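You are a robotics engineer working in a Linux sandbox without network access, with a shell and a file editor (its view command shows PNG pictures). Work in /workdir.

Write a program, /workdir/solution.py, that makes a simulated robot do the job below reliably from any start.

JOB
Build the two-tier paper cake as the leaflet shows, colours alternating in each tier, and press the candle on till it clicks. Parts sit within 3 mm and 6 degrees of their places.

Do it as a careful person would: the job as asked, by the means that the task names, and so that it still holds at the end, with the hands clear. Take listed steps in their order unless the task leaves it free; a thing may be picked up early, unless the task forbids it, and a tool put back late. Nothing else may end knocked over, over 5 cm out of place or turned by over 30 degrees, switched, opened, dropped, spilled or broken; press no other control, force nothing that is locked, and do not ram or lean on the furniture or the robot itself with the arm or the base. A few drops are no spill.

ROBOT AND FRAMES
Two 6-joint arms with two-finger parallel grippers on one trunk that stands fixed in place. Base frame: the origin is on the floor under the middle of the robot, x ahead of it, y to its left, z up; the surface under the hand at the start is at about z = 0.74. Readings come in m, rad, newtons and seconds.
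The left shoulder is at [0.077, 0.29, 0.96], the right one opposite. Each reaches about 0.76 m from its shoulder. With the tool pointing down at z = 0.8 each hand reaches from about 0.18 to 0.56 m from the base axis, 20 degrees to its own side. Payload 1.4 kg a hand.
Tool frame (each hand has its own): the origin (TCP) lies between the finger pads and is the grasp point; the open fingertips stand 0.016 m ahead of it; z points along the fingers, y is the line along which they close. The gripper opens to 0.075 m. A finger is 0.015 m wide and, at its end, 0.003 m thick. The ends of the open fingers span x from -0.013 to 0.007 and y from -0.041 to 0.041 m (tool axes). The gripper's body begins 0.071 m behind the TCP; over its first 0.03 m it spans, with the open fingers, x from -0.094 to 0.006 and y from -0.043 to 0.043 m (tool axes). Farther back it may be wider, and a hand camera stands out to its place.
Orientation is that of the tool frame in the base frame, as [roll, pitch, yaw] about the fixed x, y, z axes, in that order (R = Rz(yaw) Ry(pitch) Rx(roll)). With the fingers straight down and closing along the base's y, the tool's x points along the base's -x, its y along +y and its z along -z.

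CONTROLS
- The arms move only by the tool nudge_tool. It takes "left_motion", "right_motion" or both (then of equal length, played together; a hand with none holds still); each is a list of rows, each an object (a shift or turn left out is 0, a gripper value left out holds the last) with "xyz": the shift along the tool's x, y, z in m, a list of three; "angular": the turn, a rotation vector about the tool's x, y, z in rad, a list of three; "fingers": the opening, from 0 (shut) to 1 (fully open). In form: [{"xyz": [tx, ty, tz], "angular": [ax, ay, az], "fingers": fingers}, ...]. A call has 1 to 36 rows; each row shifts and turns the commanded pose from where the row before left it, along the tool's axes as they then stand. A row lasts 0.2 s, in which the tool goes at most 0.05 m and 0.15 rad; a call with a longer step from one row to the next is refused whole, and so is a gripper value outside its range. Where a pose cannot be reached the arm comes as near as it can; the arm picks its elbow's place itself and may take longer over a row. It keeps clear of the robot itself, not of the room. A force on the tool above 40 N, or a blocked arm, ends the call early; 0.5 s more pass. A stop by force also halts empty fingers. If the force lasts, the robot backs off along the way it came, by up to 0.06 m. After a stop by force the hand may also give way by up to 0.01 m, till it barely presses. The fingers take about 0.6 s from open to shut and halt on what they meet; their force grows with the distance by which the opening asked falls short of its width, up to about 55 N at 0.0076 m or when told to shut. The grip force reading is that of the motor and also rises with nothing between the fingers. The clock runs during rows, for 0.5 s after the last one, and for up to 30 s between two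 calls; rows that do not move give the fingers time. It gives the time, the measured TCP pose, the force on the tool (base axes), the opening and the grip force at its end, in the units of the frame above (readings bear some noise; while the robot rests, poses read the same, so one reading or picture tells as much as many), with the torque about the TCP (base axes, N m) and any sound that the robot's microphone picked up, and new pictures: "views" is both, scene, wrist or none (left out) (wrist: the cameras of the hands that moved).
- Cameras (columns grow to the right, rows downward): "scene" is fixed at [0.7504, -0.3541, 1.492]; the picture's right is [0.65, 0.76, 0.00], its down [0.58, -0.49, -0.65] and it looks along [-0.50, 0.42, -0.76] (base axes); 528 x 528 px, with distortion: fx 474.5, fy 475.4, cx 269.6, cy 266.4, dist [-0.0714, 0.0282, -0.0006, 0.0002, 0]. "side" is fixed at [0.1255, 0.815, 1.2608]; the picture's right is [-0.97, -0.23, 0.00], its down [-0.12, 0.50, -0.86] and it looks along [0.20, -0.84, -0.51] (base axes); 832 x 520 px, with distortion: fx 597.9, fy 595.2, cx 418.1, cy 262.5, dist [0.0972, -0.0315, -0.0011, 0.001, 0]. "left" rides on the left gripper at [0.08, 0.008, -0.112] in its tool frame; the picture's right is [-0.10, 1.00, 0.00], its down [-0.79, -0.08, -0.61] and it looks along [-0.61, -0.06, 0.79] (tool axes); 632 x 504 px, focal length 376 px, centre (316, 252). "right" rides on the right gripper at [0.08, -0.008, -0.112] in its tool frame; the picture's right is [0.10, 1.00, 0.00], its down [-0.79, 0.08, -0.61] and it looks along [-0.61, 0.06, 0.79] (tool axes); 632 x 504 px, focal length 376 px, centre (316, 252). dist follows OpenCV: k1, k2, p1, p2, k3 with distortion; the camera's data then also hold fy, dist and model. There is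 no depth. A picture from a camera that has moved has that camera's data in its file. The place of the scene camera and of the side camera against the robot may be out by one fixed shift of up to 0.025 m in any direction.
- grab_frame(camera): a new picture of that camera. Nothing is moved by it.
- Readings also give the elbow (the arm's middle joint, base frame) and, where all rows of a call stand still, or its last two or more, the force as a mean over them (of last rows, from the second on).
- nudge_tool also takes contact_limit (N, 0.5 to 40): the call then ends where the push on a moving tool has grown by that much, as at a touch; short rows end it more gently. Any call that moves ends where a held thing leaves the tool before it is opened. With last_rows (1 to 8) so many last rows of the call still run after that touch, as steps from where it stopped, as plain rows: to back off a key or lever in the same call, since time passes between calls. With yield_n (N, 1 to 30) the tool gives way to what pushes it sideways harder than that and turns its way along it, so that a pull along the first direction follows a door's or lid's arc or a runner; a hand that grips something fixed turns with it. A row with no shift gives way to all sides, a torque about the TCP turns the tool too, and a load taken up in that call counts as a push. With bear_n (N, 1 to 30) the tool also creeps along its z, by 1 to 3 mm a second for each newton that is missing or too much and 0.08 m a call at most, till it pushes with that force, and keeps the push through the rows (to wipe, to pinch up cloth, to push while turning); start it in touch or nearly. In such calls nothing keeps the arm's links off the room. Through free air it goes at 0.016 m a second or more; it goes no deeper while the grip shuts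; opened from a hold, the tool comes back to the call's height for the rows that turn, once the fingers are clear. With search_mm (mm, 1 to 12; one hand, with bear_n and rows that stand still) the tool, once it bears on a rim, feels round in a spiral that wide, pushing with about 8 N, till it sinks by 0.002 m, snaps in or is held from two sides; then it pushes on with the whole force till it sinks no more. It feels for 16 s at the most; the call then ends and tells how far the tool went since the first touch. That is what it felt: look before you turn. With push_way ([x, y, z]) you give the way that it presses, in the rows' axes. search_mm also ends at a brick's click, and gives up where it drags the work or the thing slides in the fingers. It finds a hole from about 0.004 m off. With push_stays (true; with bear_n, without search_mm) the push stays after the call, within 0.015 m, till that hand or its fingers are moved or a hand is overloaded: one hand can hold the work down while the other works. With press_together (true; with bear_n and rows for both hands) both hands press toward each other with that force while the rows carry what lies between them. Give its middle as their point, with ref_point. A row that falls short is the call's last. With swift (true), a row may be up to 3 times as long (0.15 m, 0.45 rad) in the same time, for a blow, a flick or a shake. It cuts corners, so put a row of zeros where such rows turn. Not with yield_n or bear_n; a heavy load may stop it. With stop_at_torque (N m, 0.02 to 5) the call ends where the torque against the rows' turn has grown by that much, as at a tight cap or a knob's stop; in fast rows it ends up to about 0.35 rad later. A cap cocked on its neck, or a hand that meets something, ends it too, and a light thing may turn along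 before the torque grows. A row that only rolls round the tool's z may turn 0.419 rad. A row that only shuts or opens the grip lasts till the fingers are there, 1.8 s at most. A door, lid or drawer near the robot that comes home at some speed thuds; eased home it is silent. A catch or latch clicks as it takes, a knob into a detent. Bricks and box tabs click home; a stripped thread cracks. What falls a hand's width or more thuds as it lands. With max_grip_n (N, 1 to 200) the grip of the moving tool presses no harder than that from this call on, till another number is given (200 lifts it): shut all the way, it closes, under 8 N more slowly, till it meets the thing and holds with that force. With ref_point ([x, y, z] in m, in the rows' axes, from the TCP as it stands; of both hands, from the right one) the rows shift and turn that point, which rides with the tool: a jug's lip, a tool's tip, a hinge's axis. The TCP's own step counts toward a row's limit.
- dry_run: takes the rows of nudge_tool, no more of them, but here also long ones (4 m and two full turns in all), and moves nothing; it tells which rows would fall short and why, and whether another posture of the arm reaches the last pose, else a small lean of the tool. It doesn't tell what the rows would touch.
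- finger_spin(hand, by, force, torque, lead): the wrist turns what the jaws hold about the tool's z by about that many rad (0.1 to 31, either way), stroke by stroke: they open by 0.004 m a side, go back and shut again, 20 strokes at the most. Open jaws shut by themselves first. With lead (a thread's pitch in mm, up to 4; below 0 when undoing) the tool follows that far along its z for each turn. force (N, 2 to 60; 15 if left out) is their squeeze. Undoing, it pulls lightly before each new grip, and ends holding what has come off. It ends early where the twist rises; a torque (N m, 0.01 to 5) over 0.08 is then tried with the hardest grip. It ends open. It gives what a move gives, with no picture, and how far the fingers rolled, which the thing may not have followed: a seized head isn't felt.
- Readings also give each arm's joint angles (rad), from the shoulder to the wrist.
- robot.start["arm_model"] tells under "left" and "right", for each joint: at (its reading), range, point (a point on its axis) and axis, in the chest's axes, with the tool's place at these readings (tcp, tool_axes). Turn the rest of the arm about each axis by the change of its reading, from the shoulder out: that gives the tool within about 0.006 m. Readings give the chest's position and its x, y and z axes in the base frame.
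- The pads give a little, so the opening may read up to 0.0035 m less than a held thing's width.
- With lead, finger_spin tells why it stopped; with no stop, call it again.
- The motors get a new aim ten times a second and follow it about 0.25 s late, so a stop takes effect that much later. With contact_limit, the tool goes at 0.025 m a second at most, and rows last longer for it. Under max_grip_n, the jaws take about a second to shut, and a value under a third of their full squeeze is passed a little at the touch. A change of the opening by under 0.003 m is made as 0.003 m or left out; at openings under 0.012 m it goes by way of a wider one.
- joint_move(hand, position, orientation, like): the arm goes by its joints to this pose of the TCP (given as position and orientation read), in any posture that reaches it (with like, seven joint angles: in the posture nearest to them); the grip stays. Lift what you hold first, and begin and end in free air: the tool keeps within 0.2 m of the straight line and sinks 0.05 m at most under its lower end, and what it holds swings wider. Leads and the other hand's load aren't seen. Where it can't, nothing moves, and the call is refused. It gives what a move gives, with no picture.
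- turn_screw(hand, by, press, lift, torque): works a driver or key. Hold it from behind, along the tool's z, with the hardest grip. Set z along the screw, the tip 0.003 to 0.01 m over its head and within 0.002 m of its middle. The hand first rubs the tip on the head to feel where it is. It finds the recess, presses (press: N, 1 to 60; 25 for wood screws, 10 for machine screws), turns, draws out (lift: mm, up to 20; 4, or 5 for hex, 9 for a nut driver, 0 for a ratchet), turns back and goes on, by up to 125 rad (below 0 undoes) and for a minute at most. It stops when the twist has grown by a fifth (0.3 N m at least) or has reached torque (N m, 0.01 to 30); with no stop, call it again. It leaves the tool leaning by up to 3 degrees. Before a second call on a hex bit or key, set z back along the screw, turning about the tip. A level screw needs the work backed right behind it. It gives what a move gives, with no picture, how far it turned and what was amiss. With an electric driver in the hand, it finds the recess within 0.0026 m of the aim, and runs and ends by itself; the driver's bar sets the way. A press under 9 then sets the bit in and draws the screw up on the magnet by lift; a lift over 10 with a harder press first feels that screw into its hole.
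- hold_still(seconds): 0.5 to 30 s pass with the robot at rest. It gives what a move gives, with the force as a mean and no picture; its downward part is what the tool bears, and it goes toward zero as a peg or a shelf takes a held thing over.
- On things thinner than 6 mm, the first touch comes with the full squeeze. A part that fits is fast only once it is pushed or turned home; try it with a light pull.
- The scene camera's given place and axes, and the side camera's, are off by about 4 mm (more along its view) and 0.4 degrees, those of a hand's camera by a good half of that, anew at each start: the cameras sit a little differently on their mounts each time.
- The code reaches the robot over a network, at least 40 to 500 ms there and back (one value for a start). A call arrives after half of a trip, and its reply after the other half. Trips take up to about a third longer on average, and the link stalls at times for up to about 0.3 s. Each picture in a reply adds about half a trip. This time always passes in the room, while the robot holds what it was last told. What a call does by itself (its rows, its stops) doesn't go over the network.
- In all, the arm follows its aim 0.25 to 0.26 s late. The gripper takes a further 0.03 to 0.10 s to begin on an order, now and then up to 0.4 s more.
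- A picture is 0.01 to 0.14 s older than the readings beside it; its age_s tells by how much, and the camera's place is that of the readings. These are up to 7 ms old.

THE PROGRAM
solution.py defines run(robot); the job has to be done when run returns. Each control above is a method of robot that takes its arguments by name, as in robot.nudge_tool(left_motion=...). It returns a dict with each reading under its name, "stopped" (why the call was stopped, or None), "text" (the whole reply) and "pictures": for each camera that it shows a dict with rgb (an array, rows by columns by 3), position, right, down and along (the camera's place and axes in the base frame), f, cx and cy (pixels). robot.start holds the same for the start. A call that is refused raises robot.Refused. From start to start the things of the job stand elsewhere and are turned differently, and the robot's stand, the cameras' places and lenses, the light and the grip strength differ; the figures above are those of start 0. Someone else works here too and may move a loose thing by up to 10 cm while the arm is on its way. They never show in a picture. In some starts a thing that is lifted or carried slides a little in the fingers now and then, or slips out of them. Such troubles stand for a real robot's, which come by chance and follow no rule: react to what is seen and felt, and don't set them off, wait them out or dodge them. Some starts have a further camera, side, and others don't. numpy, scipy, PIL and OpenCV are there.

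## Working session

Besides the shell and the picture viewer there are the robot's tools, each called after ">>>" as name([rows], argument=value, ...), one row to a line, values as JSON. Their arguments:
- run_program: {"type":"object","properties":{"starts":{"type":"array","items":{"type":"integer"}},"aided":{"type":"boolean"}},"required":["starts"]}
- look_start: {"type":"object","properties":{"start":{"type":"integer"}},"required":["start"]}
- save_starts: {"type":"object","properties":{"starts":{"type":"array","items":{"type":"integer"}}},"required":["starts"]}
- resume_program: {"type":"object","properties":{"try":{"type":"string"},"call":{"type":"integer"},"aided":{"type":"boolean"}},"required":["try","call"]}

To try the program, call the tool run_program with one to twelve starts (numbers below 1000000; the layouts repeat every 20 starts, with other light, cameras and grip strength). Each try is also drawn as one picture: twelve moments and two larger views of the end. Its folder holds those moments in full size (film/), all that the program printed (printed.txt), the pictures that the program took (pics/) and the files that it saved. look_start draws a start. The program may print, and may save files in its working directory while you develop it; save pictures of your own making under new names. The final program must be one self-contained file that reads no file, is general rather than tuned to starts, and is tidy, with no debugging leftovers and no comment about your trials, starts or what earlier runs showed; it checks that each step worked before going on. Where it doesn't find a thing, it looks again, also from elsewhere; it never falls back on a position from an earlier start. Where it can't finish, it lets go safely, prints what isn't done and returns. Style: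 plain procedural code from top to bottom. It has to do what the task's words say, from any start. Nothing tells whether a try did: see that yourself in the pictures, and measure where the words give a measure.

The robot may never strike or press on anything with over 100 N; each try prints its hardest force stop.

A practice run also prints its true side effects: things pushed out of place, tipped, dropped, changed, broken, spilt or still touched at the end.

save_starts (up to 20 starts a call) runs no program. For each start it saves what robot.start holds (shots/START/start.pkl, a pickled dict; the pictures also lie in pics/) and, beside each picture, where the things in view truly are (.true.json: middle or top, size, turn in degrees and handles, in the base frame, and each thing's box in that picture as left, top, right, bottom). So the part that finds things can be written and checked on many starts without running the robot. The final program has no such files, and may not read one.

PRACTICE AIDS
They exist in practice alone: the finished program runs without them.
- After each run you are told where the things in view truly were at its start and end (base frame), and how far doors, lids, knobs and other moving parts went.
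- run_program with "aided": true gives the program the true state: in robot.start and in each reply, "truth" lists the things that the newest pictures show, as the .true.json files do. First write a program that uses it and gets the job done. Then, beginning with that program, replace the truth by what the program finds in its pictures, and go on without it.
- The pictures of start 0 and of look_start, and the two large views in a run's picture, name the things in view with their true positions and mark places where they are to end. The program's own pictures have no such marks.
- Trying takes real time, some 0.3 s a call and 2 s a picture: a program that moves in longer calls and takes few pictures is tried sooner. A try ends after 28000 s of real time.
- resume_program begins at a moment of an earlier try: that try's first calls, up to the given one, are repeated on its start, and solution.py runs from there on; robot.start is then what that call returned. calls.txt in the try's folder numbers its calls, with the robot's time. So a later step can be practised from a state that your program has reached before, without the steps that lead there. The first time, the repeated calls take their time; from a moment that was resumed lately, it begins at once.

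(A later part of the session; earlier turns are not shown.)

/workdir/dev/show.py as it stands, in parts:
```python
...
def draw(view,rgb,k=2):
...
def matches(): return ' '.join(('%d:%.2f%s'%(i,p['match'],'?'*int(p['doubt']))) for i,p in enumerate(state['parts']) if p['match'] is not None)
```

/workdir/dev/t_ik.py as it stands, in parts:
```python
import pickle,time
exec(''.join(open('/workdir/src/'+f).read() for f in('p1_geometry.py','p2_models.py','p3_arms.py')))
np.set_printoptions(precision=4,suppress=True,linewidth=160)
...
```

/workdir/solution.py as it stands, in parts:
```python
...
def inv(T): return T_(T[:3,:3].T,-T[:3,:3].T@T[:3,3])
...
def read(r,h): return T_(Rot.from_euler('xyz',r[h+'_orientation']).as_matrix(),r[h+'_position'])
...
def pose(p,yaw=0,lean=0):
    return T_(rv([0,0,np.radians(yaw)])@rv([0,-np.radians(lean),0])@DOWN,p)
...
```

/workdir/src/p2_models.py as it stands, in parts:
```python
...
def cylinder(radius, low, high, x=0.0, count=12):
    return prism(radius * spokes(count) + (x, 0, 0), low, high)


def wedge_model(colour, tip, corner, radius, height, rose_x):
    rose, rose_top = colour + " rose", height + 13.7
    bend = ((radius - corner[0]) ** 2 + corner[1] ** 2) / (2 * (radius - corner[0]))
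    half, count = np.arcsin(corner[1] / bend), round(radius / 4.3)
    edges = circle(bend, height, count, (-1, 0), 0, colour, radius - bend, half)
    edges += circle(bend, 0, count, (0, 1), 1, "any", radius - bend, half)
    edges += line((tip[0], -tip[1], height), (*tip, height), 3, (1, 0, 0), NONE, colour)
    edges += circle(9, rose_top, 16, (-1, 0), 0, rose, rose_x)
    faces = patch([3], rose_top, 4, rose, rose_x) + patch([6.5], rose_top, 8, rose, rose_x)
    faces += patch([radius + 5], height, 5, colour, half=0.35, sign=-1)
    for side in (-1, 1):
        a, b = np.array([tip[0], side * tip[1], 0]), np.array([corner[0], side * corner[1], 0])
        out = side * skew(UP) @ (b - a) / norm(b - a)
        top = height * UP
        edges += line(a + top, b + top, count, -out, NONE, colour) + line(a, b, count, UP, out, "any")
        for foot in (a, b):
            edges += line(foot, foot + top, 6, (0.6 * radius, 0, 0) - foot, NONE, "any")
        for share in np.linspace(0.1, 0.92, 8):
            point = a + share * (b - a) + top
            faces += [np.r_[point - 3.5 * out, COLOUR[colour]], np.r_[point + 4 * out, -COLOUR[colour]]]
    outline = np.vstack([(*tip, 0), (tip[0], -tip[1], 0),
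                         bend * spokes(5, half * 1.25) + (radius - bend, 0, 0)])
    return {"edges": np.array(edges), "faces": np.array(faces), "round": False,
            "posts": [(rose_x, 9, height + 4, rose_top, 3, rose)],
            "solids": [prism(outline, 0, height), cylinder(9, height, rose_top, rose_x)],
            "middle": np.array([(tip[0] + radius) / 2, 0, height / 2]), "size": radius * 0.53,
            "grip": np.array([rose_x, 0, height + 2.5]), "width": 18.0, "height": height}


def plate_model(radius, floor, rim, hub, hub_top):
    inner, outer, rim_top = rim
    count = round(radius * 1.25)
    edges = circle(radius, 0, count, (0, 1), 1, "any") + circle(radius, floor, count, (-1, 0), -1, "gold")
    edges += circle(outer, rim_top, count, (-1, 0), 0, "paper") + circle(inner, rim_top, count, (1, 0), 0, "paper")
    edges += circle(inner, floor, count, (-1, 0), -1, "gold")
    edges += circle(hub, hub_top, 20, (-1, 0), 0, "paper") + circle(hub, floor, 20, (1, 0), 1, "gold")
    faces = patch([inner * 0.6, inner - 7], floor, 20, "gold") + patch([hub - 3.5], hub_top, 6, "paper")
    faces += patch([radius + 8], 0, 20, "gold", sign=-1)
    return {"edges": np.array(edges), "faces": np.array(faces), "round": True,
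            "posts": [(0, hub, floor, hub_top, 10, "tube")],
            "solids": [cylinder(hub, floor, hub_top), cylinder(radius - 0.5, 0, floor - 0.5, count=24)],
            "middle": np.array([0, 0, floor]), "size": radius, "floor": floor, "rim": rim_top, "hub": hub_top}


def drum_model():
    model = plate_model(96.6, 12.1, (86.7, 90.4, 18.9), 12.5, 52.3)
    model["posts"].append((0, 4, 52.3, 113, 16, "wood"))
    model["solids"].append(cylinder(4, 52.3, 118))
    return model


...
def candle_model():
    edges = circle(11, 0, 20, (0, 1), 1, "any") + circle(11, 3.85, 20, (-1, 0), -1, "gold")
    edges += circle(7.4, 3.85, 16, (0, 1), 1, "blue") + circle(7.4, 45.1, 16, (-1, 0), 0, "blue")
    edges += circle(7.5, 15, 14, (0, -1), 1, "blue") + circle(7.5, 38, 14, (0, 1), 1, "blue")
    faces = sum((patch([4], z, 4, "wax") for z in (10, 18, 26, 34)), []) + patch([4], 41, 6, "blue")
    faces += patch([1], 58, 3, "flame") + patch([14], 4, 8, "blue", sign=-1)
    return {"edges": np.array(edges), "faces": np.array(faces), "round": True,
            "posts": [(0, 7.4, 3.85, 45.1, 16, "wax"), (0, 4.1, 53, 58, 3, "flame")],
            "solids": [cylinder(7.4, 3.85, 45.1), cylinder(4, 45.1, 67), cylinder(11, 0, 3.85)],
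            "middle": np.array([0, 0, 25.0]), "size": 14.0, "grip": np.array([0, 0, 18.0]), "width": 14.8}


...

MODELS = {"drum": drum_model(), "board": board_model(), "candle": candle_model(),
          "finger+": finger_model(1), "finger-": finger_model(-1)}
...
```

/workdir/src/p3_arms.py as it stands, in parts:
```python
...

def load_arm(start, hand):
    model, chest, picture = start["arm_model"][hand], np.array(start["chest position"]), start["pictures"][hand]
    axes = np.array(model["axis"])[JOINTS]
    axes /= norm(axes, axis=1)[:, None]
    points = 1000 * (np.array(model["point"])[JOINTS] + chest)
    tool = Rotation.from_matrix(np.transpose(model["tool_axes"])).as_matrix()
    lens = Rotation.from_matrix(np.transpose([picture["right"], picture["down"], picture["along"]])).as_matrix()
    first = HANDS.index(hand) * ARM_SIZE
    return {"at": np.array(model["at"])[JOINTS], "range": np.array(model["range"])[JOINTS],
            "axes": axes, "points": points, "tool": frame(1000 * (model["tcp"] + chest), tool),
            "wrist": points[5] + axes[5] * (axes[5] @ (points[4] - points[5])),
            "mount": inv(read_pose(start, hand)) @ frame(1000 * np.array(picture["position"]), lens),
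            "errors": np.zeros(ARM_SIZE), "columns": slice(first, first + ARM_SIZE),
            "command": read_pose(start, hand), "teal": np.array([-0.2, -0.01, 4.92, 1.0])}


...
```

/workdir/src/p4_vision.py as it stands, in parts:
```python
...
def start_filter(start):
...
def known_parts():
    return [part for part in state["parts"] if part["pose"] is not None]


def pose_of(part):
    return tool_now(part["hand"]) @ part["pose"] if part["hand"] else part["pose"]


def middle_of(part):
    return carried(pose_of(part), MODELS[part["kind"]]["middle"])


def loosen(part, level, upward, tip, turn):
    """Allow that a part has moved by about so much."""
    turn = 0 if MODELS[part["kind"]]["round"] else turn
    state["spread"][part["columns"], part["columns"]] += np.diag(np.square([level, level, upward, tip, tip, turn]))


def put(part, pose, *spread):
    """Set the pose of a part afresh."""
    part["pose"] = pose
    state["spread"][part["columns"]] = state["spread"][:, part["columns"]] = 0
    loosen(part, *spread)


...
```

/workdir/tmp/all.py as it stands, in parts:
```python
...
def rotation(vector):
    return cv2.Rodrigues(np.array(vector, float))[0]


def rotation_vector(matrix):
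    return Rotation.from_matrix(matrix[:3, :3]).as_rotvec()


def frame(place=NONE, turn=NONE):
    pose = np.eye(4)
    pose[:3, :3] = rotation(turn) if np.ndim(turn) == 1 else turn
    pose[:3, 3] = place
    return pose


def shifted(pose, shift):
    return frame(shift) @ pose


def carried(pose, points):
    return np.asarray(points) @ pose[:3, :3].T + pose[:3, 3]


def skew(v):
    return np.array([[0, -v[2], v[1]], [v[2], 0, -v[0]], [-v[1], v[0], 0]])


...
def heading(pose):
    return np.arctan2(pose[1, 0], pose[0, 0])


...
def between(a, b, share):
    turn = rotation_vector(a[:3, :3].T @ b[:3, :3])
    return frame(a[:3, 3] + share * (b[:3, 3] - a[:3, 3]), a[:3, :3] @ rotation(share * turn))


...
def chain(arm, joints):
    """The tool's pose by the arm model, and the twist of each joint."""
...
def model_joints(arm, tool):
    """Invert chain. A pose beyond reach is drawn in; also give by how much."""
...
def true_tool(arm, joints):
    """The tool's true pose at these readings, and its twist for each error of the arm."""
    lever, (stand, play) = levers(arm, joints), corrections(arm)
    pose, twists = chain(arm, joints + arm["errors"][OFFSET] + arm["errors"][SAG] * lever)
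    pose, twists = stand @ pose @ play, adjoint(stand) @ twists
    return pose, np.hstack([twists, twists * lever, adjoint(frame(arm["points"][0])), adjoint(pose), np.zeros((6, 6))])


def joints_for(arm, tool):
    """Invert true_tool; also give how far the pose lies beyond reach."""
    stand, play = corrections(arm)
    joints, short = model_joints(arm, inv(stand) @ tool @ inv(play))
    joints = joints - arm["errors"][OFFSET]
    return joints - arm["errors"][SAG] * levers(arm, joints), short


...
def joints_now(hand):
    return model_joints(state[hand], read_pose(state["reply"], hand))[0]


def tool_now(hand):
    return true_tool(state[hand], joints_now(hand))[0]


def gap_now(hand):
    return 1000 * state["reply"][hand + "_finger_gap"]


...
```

```bash
cd /workdir/src; sed -i '/part\["dbg"\]/d' p4_vision.py; python3 - <<'E'
s=open('p2_models.py').read()
s=s.replace('''            "middle": np.array([(tip[0] + radius) / 2, 0, height / 2]), "size": radius * 0.53,
''','''            "bulk": np.array([(rose_x, 9, rose_top), (0.67 * radius, 1.15 * corner[1], height - 4),
                              (0.33 * radius, 18, height - 4)]),
            "middle": np.array([(tip[0] + radius) / 2, 0, height / 2]), "size": radius * 0.53,
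''')
s=s.replace('''            "middle": np.array([0, 0, floor]), "size": radius,''','''            "bulk": np.array([(0, radius, rim_top), (0, hub, hub_top)]),
            "middle": np.array([0, 0, floor]), "size": radius,''')
s=s.replace('''    model["solids"].append(cylinder(4, 52.3, 118))
    return model
''','''    model["solids"].append(cylinder(4, 52.3, 118))
    return {**model, "bulk": np.vstack([model["bulk"], (0, 4, 118)])}
''')
s=s.replace('''            "middle": np.array([0, 0, 25.0]), "size": 14.0, "grip": np.array([0, 0, 18.0]), "width": 14.8}''',
'''            "bulk": np.array([(0, 11, 67)]),
            "middle": np.array([0, 0, 25.0]), "size": 14.0, "grip": np.array([0, 0, 7.0]), "width": 14.8}''')
s=s.replace('''MODELS = {"drum"''','''def gripper_points(gap):
    """Points all over the fingers, the gripper's body and the camera, in the tool frame."""
    points = [(x, y, z) for x in np.linspace(-94, 7, 11) for y in np.linspace(-48, 48, 11) for z in (-60, -105)]
    points += [(x, y, z) for x in np.linspace(15, 110, 10) for y in np.linspace(-32, 32, 7)
               for z in (-112 + 0.7 * max(min(x, 95) - 70, 0), -135)]
    for z in np.linspace(16, -56, 10):
        thick = max(5.6 - 0.18 * z, 2.8 - 0.42 * z)
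        points += [(x, side * (gap / 2 + y), z) for x in np.linspace(0.95 * z - 22, 7, int(3 + (16 - z) / 9))
                   for y in (0, thick / 2, thick) for side in (-1, 1)]
    return np.array(points)


MODELS = {"drum"''')
open('p2_models.py','w').write(s)
E
cat > p5_motion.py <<'E'
# ---------------------------------------------------------------- moving

# A joint starts to turn when its aim is FRICTION away from the middle of its dead band, which lies at LEAD.
FRICTION = np.array([0.006, 0.024, 0.015, 0.016, 0.017, 0.017])
LEAD = np.array([0, -0.006, 0, -0.006, 0, 0])
POINTING_DOWN = np.diag([-1.0, 1.0, -1.0])
PARKED = {"left": (250, 490, 960), "right": (250, -440, 960)}
FULL_GAP = 75.0
SLAB = np.array([180.0, 890.0])


def tool_pose(place, yaw=0.0, lean=0.0):
    """The fingers point down, leaning away from the camera's side."""
    return frame(place, rotation(yaw * UP) @ rotation((0, -lean, 0)) @ POINTING_DOWN)


def within_range(hand, joints):
    limits = state[hand]["range"]
    return np.clip(joints, limits[:, 0] + 0.04, limits[:, 1] - 0.04)


def anchor(hand):
    """Give the arm a known aim at the place where it stands."""
    arm = state[hand]
    arm["command"] = chain(arm, within_range(hand, joints_now(hand)) + LEAD)[0]
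    state["reply"] = state["robot"].joint_move(
        hand=hand, position=(arm["command"][:3, 3] / 1000).tolist(),
        orientation=Rotation.from_matrix(arm["command"][:3, :3]).as_euler("xyz").tolist())


def rows_to(command, goal, reach=48.0, swing=0.145):
    """Rows of nudge_tool that lead from one aim to another."""
    step = inv(command) @ goal
    count = int(max(norm(step[:3, 3]) / reach, norm(rotation_vector(step)) / swing)) + 1
    poses = [between(command, goal, i / count) for i in range(count + 1)]
    steps = [inv(a) @ b for a, b in zip(poses, poses[1:])]
    return [{"xyz": (step[:3, 3] / 1000).tolist(), "angular": rotation_vector(step).tolist()} for step in steps]


def drive(hand, aims, gap=None, **options):
    """Play joint aims, a row for each. False if the call was cut short."""
    arm, rows = state[hand], []
    for joints in aims:
        goal = chain(arm, joints)[0]
        rows += rows_to(arm["command"], goal)
        arm["command"] = goal
    if gap is not None:
        rows[0]["fingers"] = min(gap / FULL_GAP, 1.0)
    for first in range(0, len(rows), 36):
        reply = state["reply"] = state["robot"].nudge_tool(**{hand + "_motion": rows[first:first + 36]}, **options)
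        if reply["stopped"] or "out of reach" in reply["text"]:
            anchor(hand)
            return False
    return True


def follow(hand, path, gap=None):
    """Lead the joints along a path, each aimed ahead by its friction, and let them rest at its end."""
    aims, last, way = [], joints_now(hand), np.zeros(6)
    for joints in path:
        way = np.clip((joints - last) / 0.001, -1, 1) if norm(joints - last) > 1e-9 else way
        aims.append(joints + LEAD + 0.9 * FRICTION * way)
        last = joints
    return drive(hand, aims + 2 * aims[-1:] + [last + LEAD], gap)


def straight_path(hand, start, goal, step):
    count = int(max(norm(goal[:3, 3] - start[:3, 3]) / step, norm(rotation_vector(inv(start) @ goal)) / 0.08)) + 1
    return [within_range(hand, joints_for(state[hand], between(start, goal, (i + 1) / count))[0]) for i in range(count)]


def glide(hand, goal, step=8.0, gap=None):
    return follow(hand, straight_path(hand, tool_now(hand), goal, step), gap)


def settle(hand, goal, point=NONE, level=0.6, upward=1.2):
    """Push the joints through their friction until a point of the tool is where goal has it."""
    arm, push = state[hand], np.zeros(6)
    for _ in range(7):
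        joints = joints_now(hand)
        tool, twists = true_tool(arm, joints)
        miss = carried(goal, point) - carried(tool, point)
        turn = rotation_vector(goal @ inv(tool))
        error = within_range(hand, joints_for(arm, goal)[0]) - joints
        if abs(miss[2]) < upward and norm(turn) < 0.014 and norm(miss[:2]) < 2.5:
            if norm(miss[:2]) < level:
                return True
            slopes = (twists[:3] - skew(carried(tool, point)) @ twists[3:])[:2, 3:5]
            error = np.r_[0, 0, 0, np.linalg.solve(slopes.T @ slopes + 900 * np.eye(2), slopes.T @ miss[:2]), 0]
        error[abs(error) < 0.001] = 0
        again = push * error > 0
        push = np.where(again, push + np.sign(error) * np.maximum(abs(error), 0.12 * FRICTION),
                        0.7 * FRICTION * np.sign(error))
        push = np.clip(push, -1.6 * FRICTION, 1.6 * FRICTION)
        if not drive(hand, 3 * [joints + LEAD + error + push] + [joints + LEAD + error]):
            break
    return False


def look(hand):
    state["reply"] = state["robot"].grab_frame(camera=hand)
    return study(hand, state["reply"]["pictures"][hand])


def set_fingers(hand, gap, **options):
    return drive(hand, 6 * [model_joints(state[hand], state[hand]["command"])[0]], gap, **options)


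def held_by(hand):
    return next((part for part in state["parts"] if part["hand"] == hand), None)


def obstacles(skip=None):
    """Upright cylinders round everything that stands on the table: x, y, top and radius."""
    rows = [(0, 0, TRAY_HEIGHT - 6, 2000)]
    for part in known_parts():
        if part is not skip and not part["hand"]:
            for x, radius, top in MODELS[part["kind"]]["bulk"]:
                rows.append((*carried(part["pose"], (x, 0, top)), radius))
    return np.array(rows)


def clearance(points, cylinders):
    """How far points stay from the cylinders and from the robot's own slab."""
    aside = norm(points[:, None, :2] - cylinders[:, :2], axis=2) - cylinders[:, 3]
    return min(np.maximum(aside, points[:, None, 2] - cylinders[:, 2]).min(), (points[:, ::2] - SLAB).max(1).min())


def travel(hand, goal, gap=None):
    """Go up, across and down to goal, as low as all that stands between allows."""
    arm, start, held, cylinders = state[hand], tool_now(hand), held_by(hand), obstacles()
    points = gripper_points(gap or gap_now(hand))
    if held:
        points = np.vstack([points, carried(held["pose"], MODELS[held["kind"]]["edges"][::2, :3])])
    for height in max(start[2, 3], goal[2, 3]) + np.arange(0, 200, 10):
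        tops = [shifted(pose, (height - pose[2, 3]) * UP) for pose in (start, goal)]
        a, b = (within_range(hand, joints_for(arm, pose)[0]) for pose in tops)
        count = int(max(norm(tops[0] - tops[1]) / 24, abs(b - a).max() / 0.085)) + 2
        across = [a + (b - a) * share for share in (1 - np.cos(np.linspace(0, np.pi, count + 1)[1:])) / 2]
        if all(clearance(carried(true_tool(arm, joints)[0], points), cylinders) > 14 for joints in across):
            break
    path = straight_path(hand, start, tops[0], 15) + across + straight_path(hand, tops[1], goal, 15)
    return follow(hand, path, gap)


def grasp_of(model, spin, lean):
    """The tool in the frame of a part, its pads on the upright cylinder by which that is held."""
    turn = tool_pose(NONE, spin, lean)[:3, :3]
    pad, tips = turn @ (0.5, 0, 9), np.array([(6.8, 0, 15.8), (-5.8, 0, 15.8)]) @ turn[2]
    return frame(model["grip"] - (pad[0], pad[1], tips.min()), turn)


E
cat > /workdir/dev/wrap.py <<'E'


# ---- development wrapper
import pickle,time,json,glob,sys,os,traceback
exec(open('/workdir/dev/show.py').read())
LOG=[];PIC=[0]
class Spy:
    def __init__(s,robot): s.r=robot;s.start=robot.start;s.Refused=robot.Refused;s.n=0;LOG.append(('start',{},s.pack(robot.start)))
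    def pack(s,r): return {**r,'pictures':{k:{**p,'rgb':cv2.imencode('.png',p['rgb'])[1]} for k,p in (r.get('pictures') or {}).items()}}
    def __getattr__(s,name):
        def call(**kw):
            r=getattr(s.r,name)(**kw);s.n+=1;LOG.append((name,kw,s.pack(r)))
            extra=[l for l in r['text'].split('\n') if l and not l.startswith(('left_','right_','time_s','chest'))]
            if (extra and name not in('grab_frame','dry_run')) or r.get('stopped'): print('   !!',s.n,name,r.get('stopped'),extra)
            return r
        return call
def P(*a): print('%4d %6.1f'%(state['robot'].n,state['reply'].get('time_s',0)),*a)
_study=study
def study(hand,picture):
    v=_study(hand,picture);n=state['robot'].n
    cv2.imwrite('v%04d.jpg'%n,draw(v,picture['rgb']),[1,88]);held=held_by(hand)
    P('look',hand,matches())
    return v
def miss_of(hand,goal,point=NONE):
    t=tool_now(hand);return np.r_[carried(t,point)-carried(goal,point),np.degrees(rotation_vector(t@inv(goal)))].round(1)
_glide=glide
def glide(hand,goal,*a,**k):
    ok=_glide(hand,goal,*a,**k);P('glide',miss_of(hand,goal),'dq',((joints_now(hand)-joints_for(state[hand],goal)[0])*1e3).round(0),'F',state['reply'][hand+'_wrist_force']);return ok
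_travel=travel
def travel(hand,goal,*a,**k):
    ok=_travel(hand,goal,*a,**k);P('travel',hand,goal[:3,3].round(0),miss_of(hand,goal),'q',joints_now(hand));return ok
_settle=settle
def settle(hand,goal,point=NONE,*a,**k):
    n=state['robot'].n;ok=_settle(hand,goal,point,*a,**k);P('settle',ok,state['robot'].n-n,miss_of(hand,goal,point));return ok
_run=run
def run(robot):
    spy=Spy(robot);t=time.process_time()
    try: _run(spy)
    except Exception: traceback.print_exc(file=sys.stdout)
    print('cpu',time.process_time()-t)
    pickle.dump(LOG,open('log.pkl','wb'));pickle.dump({k:v for k,v in state.items() if k!='robot'},open('state.pkl','wb'))
E
cat > /workdir/dev/x1.py <<'E'
def run(robot):
    state['robot']=robot;start_filter(robot.start)
    for h in HANDS: study(h,robot.start['pictures'][h])
    for h in HANDS: anchor(h)
    for h in HANDS: travel(h,tool_pose(PARKED[h]))
    print(robot.grab_frame(camera='left').keys())
    for yaw in (0,1.57,-1.57):
      for z in (800,830,860):
        a=state['left'];c=a['command'];G=tool_pose((300,250,z),yaw);rows=rows_to(c,G,4000,6)
        rows+=rows_to(G,tool_pose((120,250,z),yaw),6.01,6)
        r=robot.dry_run(left_motion=rows);print(yaw,z,len(rows),r['text'][:700],list(r.keys()))
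    for h,y in (('left',250),('right',-130)):
        for x in (250,340,430):
            travel(h,tool_pose((x,y,990),0,-0.1));look(h)
        travel(h,tool_pose(PARKED[h]))
    h='left';part=min((p for p in known_parts() if p['kind']=='pink'),key=lambda p:abs(middle_of(p)[0]-380));m=MODELS['pink']
    g=grasp_of(m,-heading(part['pose'])+0.9,0)
    travel(h,shifted(part['pose']@g,55*UP),36);look(h)
    rng=np.random.default_rng(0)
    for i in range(14):
        G=shifted(part['pose']@g,55*UP+rng.uniform(-1,1,3)*(10 if i%2 else 3))
        glide(h,G);settle(h,G)
    G=shifted(part['pose']@g,20*UP);glide(h,G);settle(h,G);look(h)
    G=part['pose']@g;glide(h,G,5);settle(h,G);look(h)
    set_fingers(h,0,max_grip_n=10);P(gap_now(h),state['reply'][h+'_grasp_force']);look(h)
    part['hand']=h;put(part,inv(tool_now(h))@part['pose'],1.5,1.5,.04,.04)
    def rep(): P('held',(inv(g@part['pose']))[:3,3],np.degrees(rotation_vector(g@part['pose'])),gap_now(h),state['reply'][h+'_grasp_force'],np.sqrt(np.diag(state['spread'])[part['columns']])*[1,1,1,57,57,57])
    look(h);rep()
    glide(h,shifted(G,15*UP));loosen(part,1,1,.03,.03);look(h);rep()
    glide(h,shifted(G,75*UP));loosen(part,1,1,.03,.03);look(h);rep()
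    state['reply']=robot.hold_still(seconds=20);loosen(part,1,1,.03,.03);look(h);rep()
    travel(h,tool_pose((300,100,960),-1));loosen(part,1,1,.03,.03);look(h);rep()
    travel(h,shifted(G,75*UP));loosen(part,1,1,.03,.03);look(h);rep()
    glide(h,shifted(G,5*UP));glide(h,G,2);look(h);rep()
    set_fingers(h,30);T=pose_of(part);part['hand']=None;put(part,T,1,1,.03,.03);look(h)
    glide(h,shifted(G,55*UP));look(h)
E
cat > /workdir/dev/mk.sh <<'E'
#!/bin/bash
# mk.sh [extra file]: development build of solution.py
cd /workdir; cat src/p*.py $1 dev/wrap.py > solution.py; python3 -m py_compile solution.py
E
chmod +x /workdir/dev/mk.sh; /workdir/dev/mk.sh dev/x1.py
```

```text
(no output)
```

>>> run_program(starts=[10], aided=true)

```text
start 10: the program ran to its end; ended at 24 s after 16 calls; force stops 0; side effects: none; picture: runs/007_start10/film.png
truly, at the start (base frame, m): gold cake drum middle [0.385, 0.097, 0.804], turned -90.0 degrees; large pink cake wedge middle [0.265, 0.265, 0.772], turned 0.0 degrees; large brown cake wedge middle [0.269, 0.345, 0.772], turned 180.0 degrees; large pink cake wedge middle [0.364, 0.345, 0.772], turned 0.0 degrees; large brown cake wedge middle [0.266, 0.425, 0.772], turned 0.0 degrees; large pink cake wedge middle [0.367, 0.425, 0.772], turned 180.0 degrees; large brown cake wedge middle [0.367, 0.265, 0.772], turned 180.0 degrees; large pink cake wedge middle [0.461, 0.264, 0.772], turned 0.0 degrees; large brown cake wedge middle [0.465, 0.344, 0.772], turned 180.0 degrees; small tier board middle [0.432, -0.203, 0.778], turned -90.0 degrees; small yellow cake wedge middle [0.261, -0.075, 0.768], turned 9.0 degrees; small white cake wedge middle [0.261, -0.155, 0.768], turned -7.0 degrees;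 small yellow cake wedge middle [0.331, -0.075, 0.768], turned -11.0 degrees; small white cake wedge middle [0.261, -0.235, 0.768], turned 6.0 degrees; small yellow cake wedge middle [0.331, -0.236, 0.768], turned 12.0 degrees; small white cake wedge middle [0.331, -0.155, 0.768], turned -4.0 degrees
truly, at the end (base frame, m): gold cake drum middle [0.385, 0.097, 0.804], turned -90.0 degrees; large pink cake wedge middle [0.265, 0.265, 0.772], turned 0.0 degrees; large brown cake wedge middle [0.269, 0.345, 0.772], turned 180.0 degrees; large pink cake wedge middle [0.364, 0.345, 0.772], turned 0.0 degrees; large brown cake wedge middle [0.266, 0.425, 0.772], turned 0.0 degrees; large pink cake wedge middle [0.367, 0.425, 0.772], turned 180.0 degrees; large brown cake wedge middle [0.367, 0.265, 0.772], turned 180.0 degrees; large pink cake wedge middle [0.461, 0.264, 0.772], turned 0.0 degrees; large brown cake wedge middle [0.465, 0.344, 0.772], turned 180.0 degrees; small tier board middle [0.432, -0.203, 0.778], turned -90.0 degrees; small yellow cake wedge middle [0.261, -0.075, 0.768], turned 9.0 degrees; small white cake wedge middle [0.261, -0.155, 0.768], turned -7.0 degrees; small yellow cake wedge middle [0.331, -0.075, 0.768], turned -11.0 degrees; small white cake wedge middle [0.261, -0.235, 0.768], turned 6.0 degrees; small yellow cake wedge middle [0.331, -0.236, 0.768], turned 12.0 degrees; small white cake wedge middle [0.331, -0.155, 0.768], turned -4.0 degrees
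eft hand would fall short: row 17, 18, 19, 20, 21, 22, 23, 24, 25, 26, 27, 28, 29, 30, 31 (row 17: the arm would meet the robot's body; short by 0.003 m and 0.0 rad; no clear posture reaches the last pose from here) ['stopped', 'text', 'left hand would fall short', 'truth', 'pictures']
-1.57 800 31 left hand would fall short: row 14, 15, 16, 17, 18, 19, 20, 21, 22, 23, 24, 25, 26, 27, 28, 29, 30, 31 (row 14: the arm would meet the robot's body; short by 0.006 m and 0.0 rad; no clear posture reaches the last pose from here) ['stopped', 'text', 'left hand would fall short', 'truth', 'pictures']
-1.57 830 31 left hand would fall short: row 16, 17, 18, 19, 20, 21, 22, 23, 24, 25, 26, 27, 28, 29, 30, 31 (row 16: the arm would meet the robot's body; short by 0.005 m and 0.0 rad; no clear posture reaches the last pose from here) ['stopped', 'text', 'left hand would fall short', 'truth', 'pictures']
-1.57 860 31 left hand would fall short: row 17, 18, 19, 20, 21, 22, 23, 24, 25, 26, 27, 28, 29, 30, 31 (row 17: the arm would meet the robot's body; short by 0.004 m and 0.0 rad; no clear posture reaches the last pose from here) ['stopped', 'text', 'left hand would fall short', 'truth', 'pictures']
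   !! 15 nudge_tool None ["left joints allow a turn about the tool's z of: [2.269, -2.094]"]
  15   23.4 travel left [250. 250. 990.] [-0.6  0.4  0.7 -0.3 -0.9  0.1] q [ 0.14 -0.16  1.95  1.36  1.54  0.13]
Traceback (most recent call last):
  File "solution.py", line 968, in run
    try: _run(spy)
         ~~~~^^^^^
  File "solution.py", line 908, in run
    travel(h,tool_pose((x,y,990),0,-0.1));look(h)
                                          ~~~~^^^
  File "solution.py", line 844, in look
    return study(hand, state["reply"]["pictures"][hand])
  File "solution.py", line 950, in study
    v=_study(hand,picture);n=state['robot'].n
  File "solution.py", line 717, in study
    forget_play(hand)
    ~~~~~~~~~~~^^^^^^
  File "solution.py", line 416, in forget_play
    arm, joints = state[hand], joints_now(hand)
                               ~~~~~~~~~~^^^^^^
  File "solution.py", line 356, in joints_now
    return model_joints(state[hand], read_pose(state["reply"], hand))[0]
                                     ~~~~~~~~~^^^^^^^^^^^^^^^^^^^^^^
  File "solution.py", line 269, in read_pose
    turn = Rotation.from_euler("xyz", reply[hand + "_orientation"]).as_matrix()
                                      ~~~~~^^^^^^^^^^^^^^^^^^^^^^^
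KeyError: 'left_orientation'
cpu 5.087123616
```

```bash
cd /workdir; cut -c1-60,200-420 runs/007_start10/printed.txt | head -0; sed -E 's/row ([0-9]+)(, [0-9]+)+/row \1../; s/\[.stopped.*//' runs/007_start10/printed.txt | cut -c1-220 | head -24
python3 - <<'E'
import re
s=open('/workdir/src/p3_arms.py').read()
s=s.replace('''def load_arm(start, hand):''','''def camera_pose(picture):
    axes = np.transpose([picture["right"], picture["down"], picture["along"]])
    return frame(1000 * np.array(picture["position"]), Rotation.from_matrix(axes).as_matrix())


def load_arm(start, hand):''')
s=s.replace('''    model, chest, picture = start["arm_model"][hand], np.array(start["chest position"]), start["pictures"][hand]
''','''    model, chest = start["arm_model"][hand], np.array(start["chest position"])
''')
s=s.replace('''    lens = Rotation.from_matrix(np.transpose([picture["right"], picture["down"], picture["along"]])).as_matrix()
''','')
s=s.replace('''@ frame(1000 * np.array(picture["position"]), lens),''','''@ camera_pose(start["pictures"][hand]),''')
open('/workdir/src/p3_arms.py','w').write(s)
s=open('/workdir/src/p5_motion.py').read()
s=s.replace('''    state["reply"] = state["robot"].grab_frame(camera=hand)
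    return study(hand, state["reply"]["pictures"][hand])
''','''    return study(hand, state["robot"].grab_frame(camera=hand)["pictures"][hand])
''')
open('/workdir/src/p5_motion.py','w').write(s)
s=open('/workdir/dev/wrap.py').read()
s=s.replace("'time_s','chest'))]","'time_s','chest','left joints','right joints'))]")
open('/workdir/dev/wrap.py','w').write(s)
s=open('/workdir/dev/x1.py').read()
a=s.index("    print(robot.grab");b=s.index("    for h,y in")
open('/workdir/dev/x1.py','w').write(s[:a]+s[b:])
E
dev/mk.sh dev/x1.py
```

```text
   0    0.0 look left 0:0.75 1:0.82 2:0.79 3:0.81 5:0.76 6:0.76
   0    0.0 look right 0:0.78 2:0.81 10:0.79 11:0.77 12:0.82 13:0.75 14:0.81 15:0.81 16:0.65
   !! 3 nudge_tool None ["left joints allow a turn about the tool's z of: [1.222, -2.967]"]
   3   11.5 travel left [250. 490. 960.] [ 2.2  0.2 -2.4  0.4 -0.2  0.1] q [-0.76  0.08  1.83  1.16  1.56 -0.77]
   !! 4 nudge_tool None ["right joints allow a turn about the tool's z of: [2.793, -1.571]"]
   4   16.6 travel right [ 250. -440.  960.] [ 3.5  0.3 -0.1 -0.4 -0.6 -0.1] q [-0.49 -0.03  1.94  1.19  1.56 -0.53]
dict_keys(
0 800 31 left hand would fall short: row 18.. (row 18: the arm would meet the robot's body; short by 0.008 m and 0.0 rad; no clear posture reaches the last pose from here) 
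0 830 31 left hand would fall short: row 16.. (row 16: the arm would meet the robot's body; short by 0.008 m and 0.0 rad; no clear posture reaches the last pose from here) 
0 860 31 left hand would fall short: row 16.. (row 16: the arm would meet the robot's body; short by 0.003 m and 0.0 rad; no clear posture reaches the last pose from here) 
1.57 800 31 left hand would fall short: row 14.. (row 14: the arm would meet the robot's body; short by 0.005 m and 0.0 rad; no clear posture reaches the last pose from here) 
1.57 830 31 left hand would fall short: row 16.. (row 16: the arm would meet the robot's body; short by 0.005 m and 0.0 rad; no clear posture reaches the last pose from here) 
1.57 860 31 left hand would fall short: row 17.. (row 17: the arm would meet the robot's body; short by 0.003 m and 0.0 rad; no clear posture reaches the last pose from here) 
-1.57 800 31 left hand would fall short: row 14.. (row 14: the arm would meet the robot's body; short by 0.006 m and 0.0 rad; no clear posture reaches the last pose from here) 
-1.57 830 31 left hand would fall short: row 16.. (row 16: the arm would meet the robot's body; short by 0.005 m and 0.0 rad; no clear posture reaches the last pose from here) 
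-1.57 860 31 left hand would fall short: row 17.. (row 17: the arm would meet the robot's body; short by 0.004 m and 0.0 rad; no clear posture reaches the last pose from here) 
   !! 15 nudge_tool None ["left joints allow a turn about the tool's z of: [2.269, -2.094]"]
  15   23.4 travel left [250. 250. 990.] [-0.6  0.4  0.7 -0.3 -0.9  0.1] q [ 0.14 -0.16  1.95  1.36  1.54  0.13]
Traceback (most recent call last):
  File "solution.py", line 968, in run
    try: _run(spy)
         ~~~~^^^^^
  File "solution.py", line 908, in run
    travel(h,tool_pose((x,y,990),0,-0.1));look(h)
```

>>> run_program(starts=[10], aided=true)

```text
start 10: the program ran to its end; ended at 249 s after 124 calls; force stops 0; side effects: none; picture: runs/008_start10/film.png
truly, at the start (base frame, m): gold cake drum middle [0.385, 0.097, 0.804], turned -90.0 degrees; large pink cake wedge middle [0.265, 0.265, 0.772], turned 0.0 degrees; large brown cake wedge middle [0.269, 0.345, 0.772], turned 180.0 degrees; large pink cake wedge middle [0.364, 0.345, 0.772], turned 0.0 degrees; large brown cake wedge middle [0.266, 0.425, 0.772], turned 0.0 degrees; large pink cake wedge middle [0.367, 0.425, 0.772], turned 180.0 degrees; large brown cake wedge middle [0.367, 0.265, 0.772], turned 180.0 degrees; large pink cake wedge middle [0.461, 0.264, 0.772], turned 0.0 degrees; large brown cake wedge middle [0.465, 0.344, 0.772], turned 180.0 degrees; small tier board middle [0.432, -0.203, 0.778], turned -90.0 degrees; small yellow cake wedge middle [0.261, -0.075, 0.768], turned 9.0 degrees; small white cake wedge middle [0.261, -0.155, 0.768], turned -7.0 degrees; small yellow cake wedge middle [0.331, -0.075, 0.768], turned -11.0 degrees; small white cake wedge middle [0.261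, -0.235, 0.768], turned 6.0 degrees; small yellow cake wedge middle [0.331, -0.236, 0.768], turned 12.0 degrees; small white cake wedge middle [0.331, -0.155, 0.768], turned -4.0 degrees
truly, at the end (base frame, m): gold cake drum middle [0.385, 0.097, 0.804], turned -90.0 degrees; large pink cake wedge middle [0.265, 0.265, 0.772], turned 0.0 degrees; large brown cake wedge middle [0.269, 0.345, 0.772], turned 180.0 degrees; large pink cake wedge middle [0.364, 0.345, 0.772], turned 0.0 degrees; large brown cake wedge middle [0.266, 0.425, 0.772], turned 0.0 degrees; large pink cake wedge middle [0.369, 0.424, 0.772], turned -180.0 degrees; large brown cake wedge middle [0.367, 0.265, 0.772], turned 180.0 degrees; large pink cake wedge middle [0.461, 0.264, 0.772], turned 0.0 degrees; large brown cake wedge middle [0.465, 0.344, 0.772], turned 180.0 degrees; small tier board middle [0.432, -0.203, 0.778], turned -90.0 degrees; small yellow cake wedge middle [0.261, -0.075, 0.768], turned 9.0 degrees; small white cake wedge middle [0.261, -0.155, 0.768], turned -7.0 degrees; small yellow cake wedge middle [0.331, -0.075, 0.768], turned -11.0 degrees; small white cake wedge middle [0.261, -0.235, 0.768], turned 6.0 degrees; small yellow cake wedge middle [0.331, -0.236, 0.768], turned 12.0 degrees; small white cake wedge middle [0.331, -0.155, 0.768], turned -4.0 degrees
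0.4 -0.1] dq [ 3.  2. -2. -8.  3.  1.] F [0.5, -0.8, 0.1]
  95  177.6 settle True 6 [-0.4 -0.  -0.   0.2  0.3 -0.2]
  96  179.8 glide [ 1.5  1.8  2.4  0.3 -0.3  0.3] dq [-3. -5. -6.  4.  2.  2.] F [1.2, 1.0, 0.0]
  99  184.4 settle True 3 [ 0.4 -0.4  1.1 -0.6 -0.5 -0.1]
 100  184.4 look left 1:0.77 4:0.68 6:0.77 8:0.71
 101  187.3 glide [ 0.7 -0.3  0.4  0.2 -0.4  0.1] dq [ 2. -6.  6. -8.  1.  3.] F [-1.1, -0.7, -0.2]
 103  190.4 settle True 2 [ 0.2  0.3  0.9  0.3 -0.1  0.1]
 104  190.4 look left 1:0.76 4:0.64 6:0.79 8:0.69
 105  193.8 18.9 13.5
 106  193.8 look left 1:0.76 4:0.56 6:0.78 8:0.66
 107  193.8 look left 1:0.75 4:0.68 6:0.79 8:0.68
 107  193.8 held [-0.27 -1.11  1.75] [-0.08 -0.71  0.2 ] 18.9 13.5 [0.23 0.26 0.5  0.48 0.29 0.26]
 108  196.4 glide [ 1.1  1.2 -0.9  0.2 -0.4  0.1] dq [ -2.   1.   2. -10.   0.   1.] F [1.1, 1.5, 0.1]
 109  196.4 look left 1:0.78 4:0.63 6:0.77 8:0.71
 109  196.4 held [-0.14 -0.89  1.2 ] [-1.29  0.04 -0.15] 18.9 13.6 [0.23 0.26 0.48 0.48 0.3  0.26]
 110  199.8 glide [-0.2 -0.9 -0.3  0.2 -0.3 -0. ] dq [ 2. -7. 10. -9.  0.  2.] F [0.4, -0.5, 0.7]
 111  199.8 look left 1:0.80 4:0.55? 6:0.80 8:0.75
 111  199.8 held [-0.14 -0.9   1.18] [-1.28  0.04 -0.15] 18.9 13.6 [1.03 1.03 1.11 1.78 1.74 1.73]
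 113  221.4 look left 1:0.81 4:0.56 6:0.79 8:0.74
 113  221.4 held [-0.17 -0.22  0.05] [-2.13  0.49  0.93] 18.9 13.4 [0.23 0.26 0.52 0.5  0.29 0.27]
 114  229.0 travel left [300. 100. 960.] [-0.1 -0.5 -1.  -0.2  0.1 -0.2] q [ 0.74  0.21  1.66  1.19  1.55 -0.29]
 115  229.0 look left 0:0.76 4:0.73 12:0.76 14:0.79 15:0.76 16:0.70
 115  229.0 held [-0.48 -1.41  1.31] [-0.09 -0.87  0.18] 18.9 13.7 [0.23 0.24 0.49 0.4  0.28 0.24]
 116  236.8 travel left [357. 408. 878.] [-0.   0.2  0.2  0.3 -0.2 -0.2] q [-0.5   0.29  1.89  0.86  1.57  0.39]
 117  236.8 look left 1:0.80 4:0.53? 6:0.80 8:0.74
 117  236.8 held [-0.48 -1.42  1.29] [-0.1  -0.87  0.18] 18.9 13.6 [1.03 1.03 1.11 1.76 1.73 1.73]
 118  240.8 glide [ 0.3 -0.4  0.7  0.4 -0.2 -0.4] dq [ 4. -6.  5. -5.  4. -3.] F [0.2, 0.1, 0.1]
 119  242.7 glide [ 1.2  0.2  1.   0.3 -0.2 -0. ] dq [ 2. -4. -1. -1.  2.  2.] F [1.1, 1.1, 0.3]
 120  242.7 look left 1:0.77 4:0.68 6:0.79 8:0.69
 120  242.7 held [-0.26 -0.88  1.57] [ 0.05 -0.66  0.5 ] 18.9 13.7 [0.23 0.26 0.48 0.47 0.28 0.25]
 122  245.3 look left 1:0.78 4:0.59 6:0.79 8:0.69
 123  248.5 glide [-0.2 -0.  -0.4  0.2 -0.  -0.1] dq [ 1. -1.  3. -3.  2. -0.] F [0.1, -0.3, 0.1]
 124  248.5 look left 1:0.80 4:0.77 6:0.79 8:0.72
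cpu 11.867300231
```

```bash
cd /workdir; cut -c1-170 runs/008_start10/printed.txt | head -62; cd runs/008_start10; python3 -c "
import cv2,numpy as np
cv2.imwrite('/workdir/tmp/m.png',np.vstack([np.hstack([cv2.imread('v%04d.jpg'%i)[:800] for i in r]) for r in ((104,109),(111,115))]))"
```

```text
   0    0.0 look left 0:0.75 1:0.82 2:0.79 3:0.81 5:0.76 6:0.76
   0    0.0 look right 0:0.78 2:0.81 10:0.79 11:0.77 12:0.82 13:0.75 14:0.81 15:0.81 16:0.65
   3   11.6 travel left [250. 490. 960.] [ 1.7  0.1 -2.9  0.5 -0.1  0.2] q [-0.76  0.08  1.83  1.15  1.56 -0.77]
   4   16.7 travel right [ 250. -440.  960.] [ 3.8  0.6  0.7 -0.5 -0.5 -0.2] q [-0.48 -0.03  1.93  1.19  1.56 -0.53]
   5   21.3 travel left [250. 250. 990.] [-0.5  1.2  0.  -0.3 -0.8  0.3] q [ 0.14 -0.16  1.96  1.36  1.54  0.13]
   6   21.3 look left 0:0.76 1:0.83 2:0.78 3:0.79 4:0.75 5:0.79 6:0.79 7:0.75 8:0.73 16:0.74
   7   26.0 travel left [340. 250. 990.] [ 0.6 -1.  -0.8 -0.   0.  -0.5] q [0.11 0.2  1.58 1.39 1.55 0.08]
   8   26.0 look left 0:0.76 1:0.82 2:0.78 3:0.81 4:0.78 5:0.76 6:0.82 7:0.78 8:0.73 16:0.70
   9   29.9 travel left [430. 250. 990.] [18.7 -2.6 -3.7 -0.4 -4.6 -0.3] q [0.07 0.57 1.06 1.46 1.55 0.05]
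  10   29.9 look left 0:0.75 1:0.79 2:0.80 5:0.78 6:0.74
  11   35.5 travel left [250. 490. 960.] [ 2.1  0.7  0.7  0.4 -0.2  0.1] q [-0.79  0.07  1.82  1.17  1.57 -0.8 ]
  12   40.4 travel right [ 250. -130.  990.] [ 0.1 -0.4 -0.  -0.1  0.1 -0.2] q [0.65 0.14 1.65 1.39 1.5  0.61]
  13   40.4 look right 0:0.78 2:0.80 10:0.78 11:0.70 12:0.78 13:0.80 14:0.82 15:0.81 16:0.73
  14   44.0 travel right [ 340. -130.  990.] [-0.   1.1  1.3  0.1 -0.6 -0.2] q [0.52 0.44 1.25 1.49 1.51 0.47]
  15   44.0 look right 0:0.76 2:0.80 10:0.77 11:0.82 12:0.77 13:0.81 15:0.80 16:0.72
  16   48.3 travel right [ 430. -130.  990.] [ 66.5  31.5  -4.8   8.  -18.3   0.4] q [0.42 0.89 0.5  1.45 1.52 0.37]
  17   48.3 look right 0:0.77
  18   54.6 travel right [ 250. -440.  960.] [ 2.2 -0.3 -1.5 -0.2 -0.2 -0.1] q [-0.49 -0.05  1.97  1.19  1.56 -0.53]
  19   60.5 travel left [357. 408. 858.] [ 1.1  0.1 -1.5  0.1 -0.4  0. ] q [-0.5   0.32  1.94  0.78  1.56  0.39]
  20   60.5 look left 1:0.78 4:0.78 6:0.79 8:0.72
  21   62.6 glide [-1.5 -1.  -1.  -0.1 -0.1  0.2] dq [-0. -5. 12. -7. -2.  2.] F [-1.7, -0.6, -0.9]
  23   65.6 settle True 2 [-0.1 -0.1 -0.4  0.2 -0.3  0. ]
  24   67.5 glide [ 1.   0.   0.6  0.2 -0.2 -0.3] dq [ 3. -3.  0. -3.  1. -2.] F [0.5, 0.4, -0.2]
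  26   70.5 settle True 2 [-0.2  0.2  0.7  0.3  0.  -0.2]
  27   72.3 glide [-0.2  0.9 -1.2  0.3 -0.3  0.3] dq [ -2.  -3.   9. -12.   2.   3.] F [-0.4, -0.2, 0.3]
  33   81.4 settle True 6 [-0.1  0.2 -1.   0.2 -0.2  0. ]
  34   83.3 glide [-0.6 -0.3 -0.3  0.4 -0.5 -0.2] dq [  1. -11.  15. -15.   1.  -2.] F [-2.2, -1.2, -0.7]
  39   91.0 settle True 5 [-0.3 -0.2  1.1  0.1  0.   0.3]
  40   92.7 glide [ 1.4 -0.5  0.3  0.2 -0.7  0.2] dq [  2.  -8.   8. -12.  -2.   5.] F [-0.8, 0.1, -0.7]
  47  103.4 settle False 7 [ 0.6  0.7 -0.7  0.4  0.   0. ]
  48  105.1 glide [ 1.   0.1 -0.6  0.2 -0.3 -0.2] dq [ 1. -1.  4. -9. -0. -2.] F [1.4, 0.9, 0.8]
  55  115.8 settle False 7 [ 0.8  0.4 -1.   0.5 -0.2 -0.1]
  56  117.5 glide [ 0.6  0.2  0.1 -0.  -0.4  0.1] dq [-2. -3.  3. -6. -3.  1.] F [0.8, 0.3, -0.4]
  58  120.5 settle True 2 [ 0.4  0.4  0.2 -0.1 -0.3  0.3]
  59  122.3 glide [ 0.8  0.1  0.3  0.3 -0.4 -0.1] dq [ 1. -6.  5. -8.  0. -1.] F [-0.6, -0.3, -0.7]
  61  125.3 settle True 2 [ 0.5  0.3  0.4  0.2 -0.4 -0.1]
  62  127.0 glide [-1.3  0.9 -0.5 -0.1 -0.1  0. ] dq [-5. -3.  7. -5. -2. -5.] F [-1.7, 0.1, -0.5]
  67  134.7 settle True 5 [ 0.   0.1 -0.2 -0.1 -0.5  0.2]
  68  136.4 glide [-1.  -1.5 -0.8 -0.  -0.   0. ] dq [ 2. -5. 10. -6. -1.  3.] F [-1.1, 0.3, -0.9]
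  70  139.4 settle True 2 [-0.3 -0.1 -0.1  0.1 -0.3  0.1]
  71  141.2 glide [ 2.   1.5 -0.1  0.4 -0.4 -0. ] dq [-0.  1. -2. -7.  2. -1.] F [1.4, 0.5, -0.6]
  78  151.8 settle False 7 [ 0.6  0.2 -0.5 -0.  -0.2 -0. ]
  79  153.3 glide [-1.  -0.3  0.2  0.2 -0.2  0. ] dq [ 0. -7.  9. -5.  2.  1.] F [-0.9, -0.6, -0.7]
  83  159.4 settle True 4 [ 0.2 -0.1  0.3 -0.1 -0.5  0.3]
  84  160.9 glide [ 1.2 -0.   0.3  0.3 -0.4 -0.2] dq [ 3. -4.  3. -7.  2. -0.] F [-0.9, -0.5, 0.0]
  88  167.0 settle True 4 [-0.4  0.1  0.6  0.4  0.  -0.2]
  89  168.5 glide [ 2.5  0.7 -0.5  0.4 -0.4 -0.1] dq [ 3.  2. -2. -8.  3.  1.] F [0.5, -0.8, 0.1]
  95  177.6 settle True 6 [-0.4 -0.  -0.   0.2  0.3 -0.2]
  96  179.8 glide [ 1.5  1.8  2.4  0.3 -0.3  0.3] dq [-3. -5. -6.  4.  2.  2.] F [1.2, 1.0, 0.0]
  99  184.4 settle True 3 [ 0.4 -0.4  1.1 -0.6 -0.5 -0.1]
 100  184.4 look left 1:0.77 4:0.68 6:0.77 8:0.71
 101  187.3 glide [ 0.7 -0.3  0.4  0.2 -0.4  0.1] dq [ 2. -6.  6. -8.  1.  3.] F [-1.1, -0.7, -0.2]
 103  190.4 settle True 2 [ 0.2  0.3  0.9  0.3 -0.1  0.1]
 104  190.4 look left 1:0.76 4:0.64 6:0.79 8:0.69
 105  193.8 18.9 13.5
 106  193.8 look left 1:0.76 4:0.56 6:0.78 8:0.66
 107  193.8 look left 1:0.75 4:0.68 6:0.79 8:0.68
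 107  193.8 held [-0.27 -1.11  1.75] [-0.08 -0.71  0.2 ] 18.9 13.5 [0.23 0.26 0.5  0.48 0.29 0.26]
 108  196.4 glide [ 1.1  1.2 -0.9  0.2 -0.4  0.1] dq [ -2.   1.   2. -10.   0.   1.] F [1.1, 1.5, 0.1]
 109  196.4 look left 1:0.78 4:0.63 6:0.77 8:0.71
 109  196.4 held [-0.14 -0.89  1.2 ] [-1.29  0.04 -0.15] 18.9 13.6 [0.23 0.26 0.48 0.48 0.3  0.26]
 110  199.8 glide [-0.2 -0.9 -0.3  0.2 -0.3 -0. ] dq [ 2. -7. 10. -9.  0.  2.] F [0.4, -0.5, 0.7]
```

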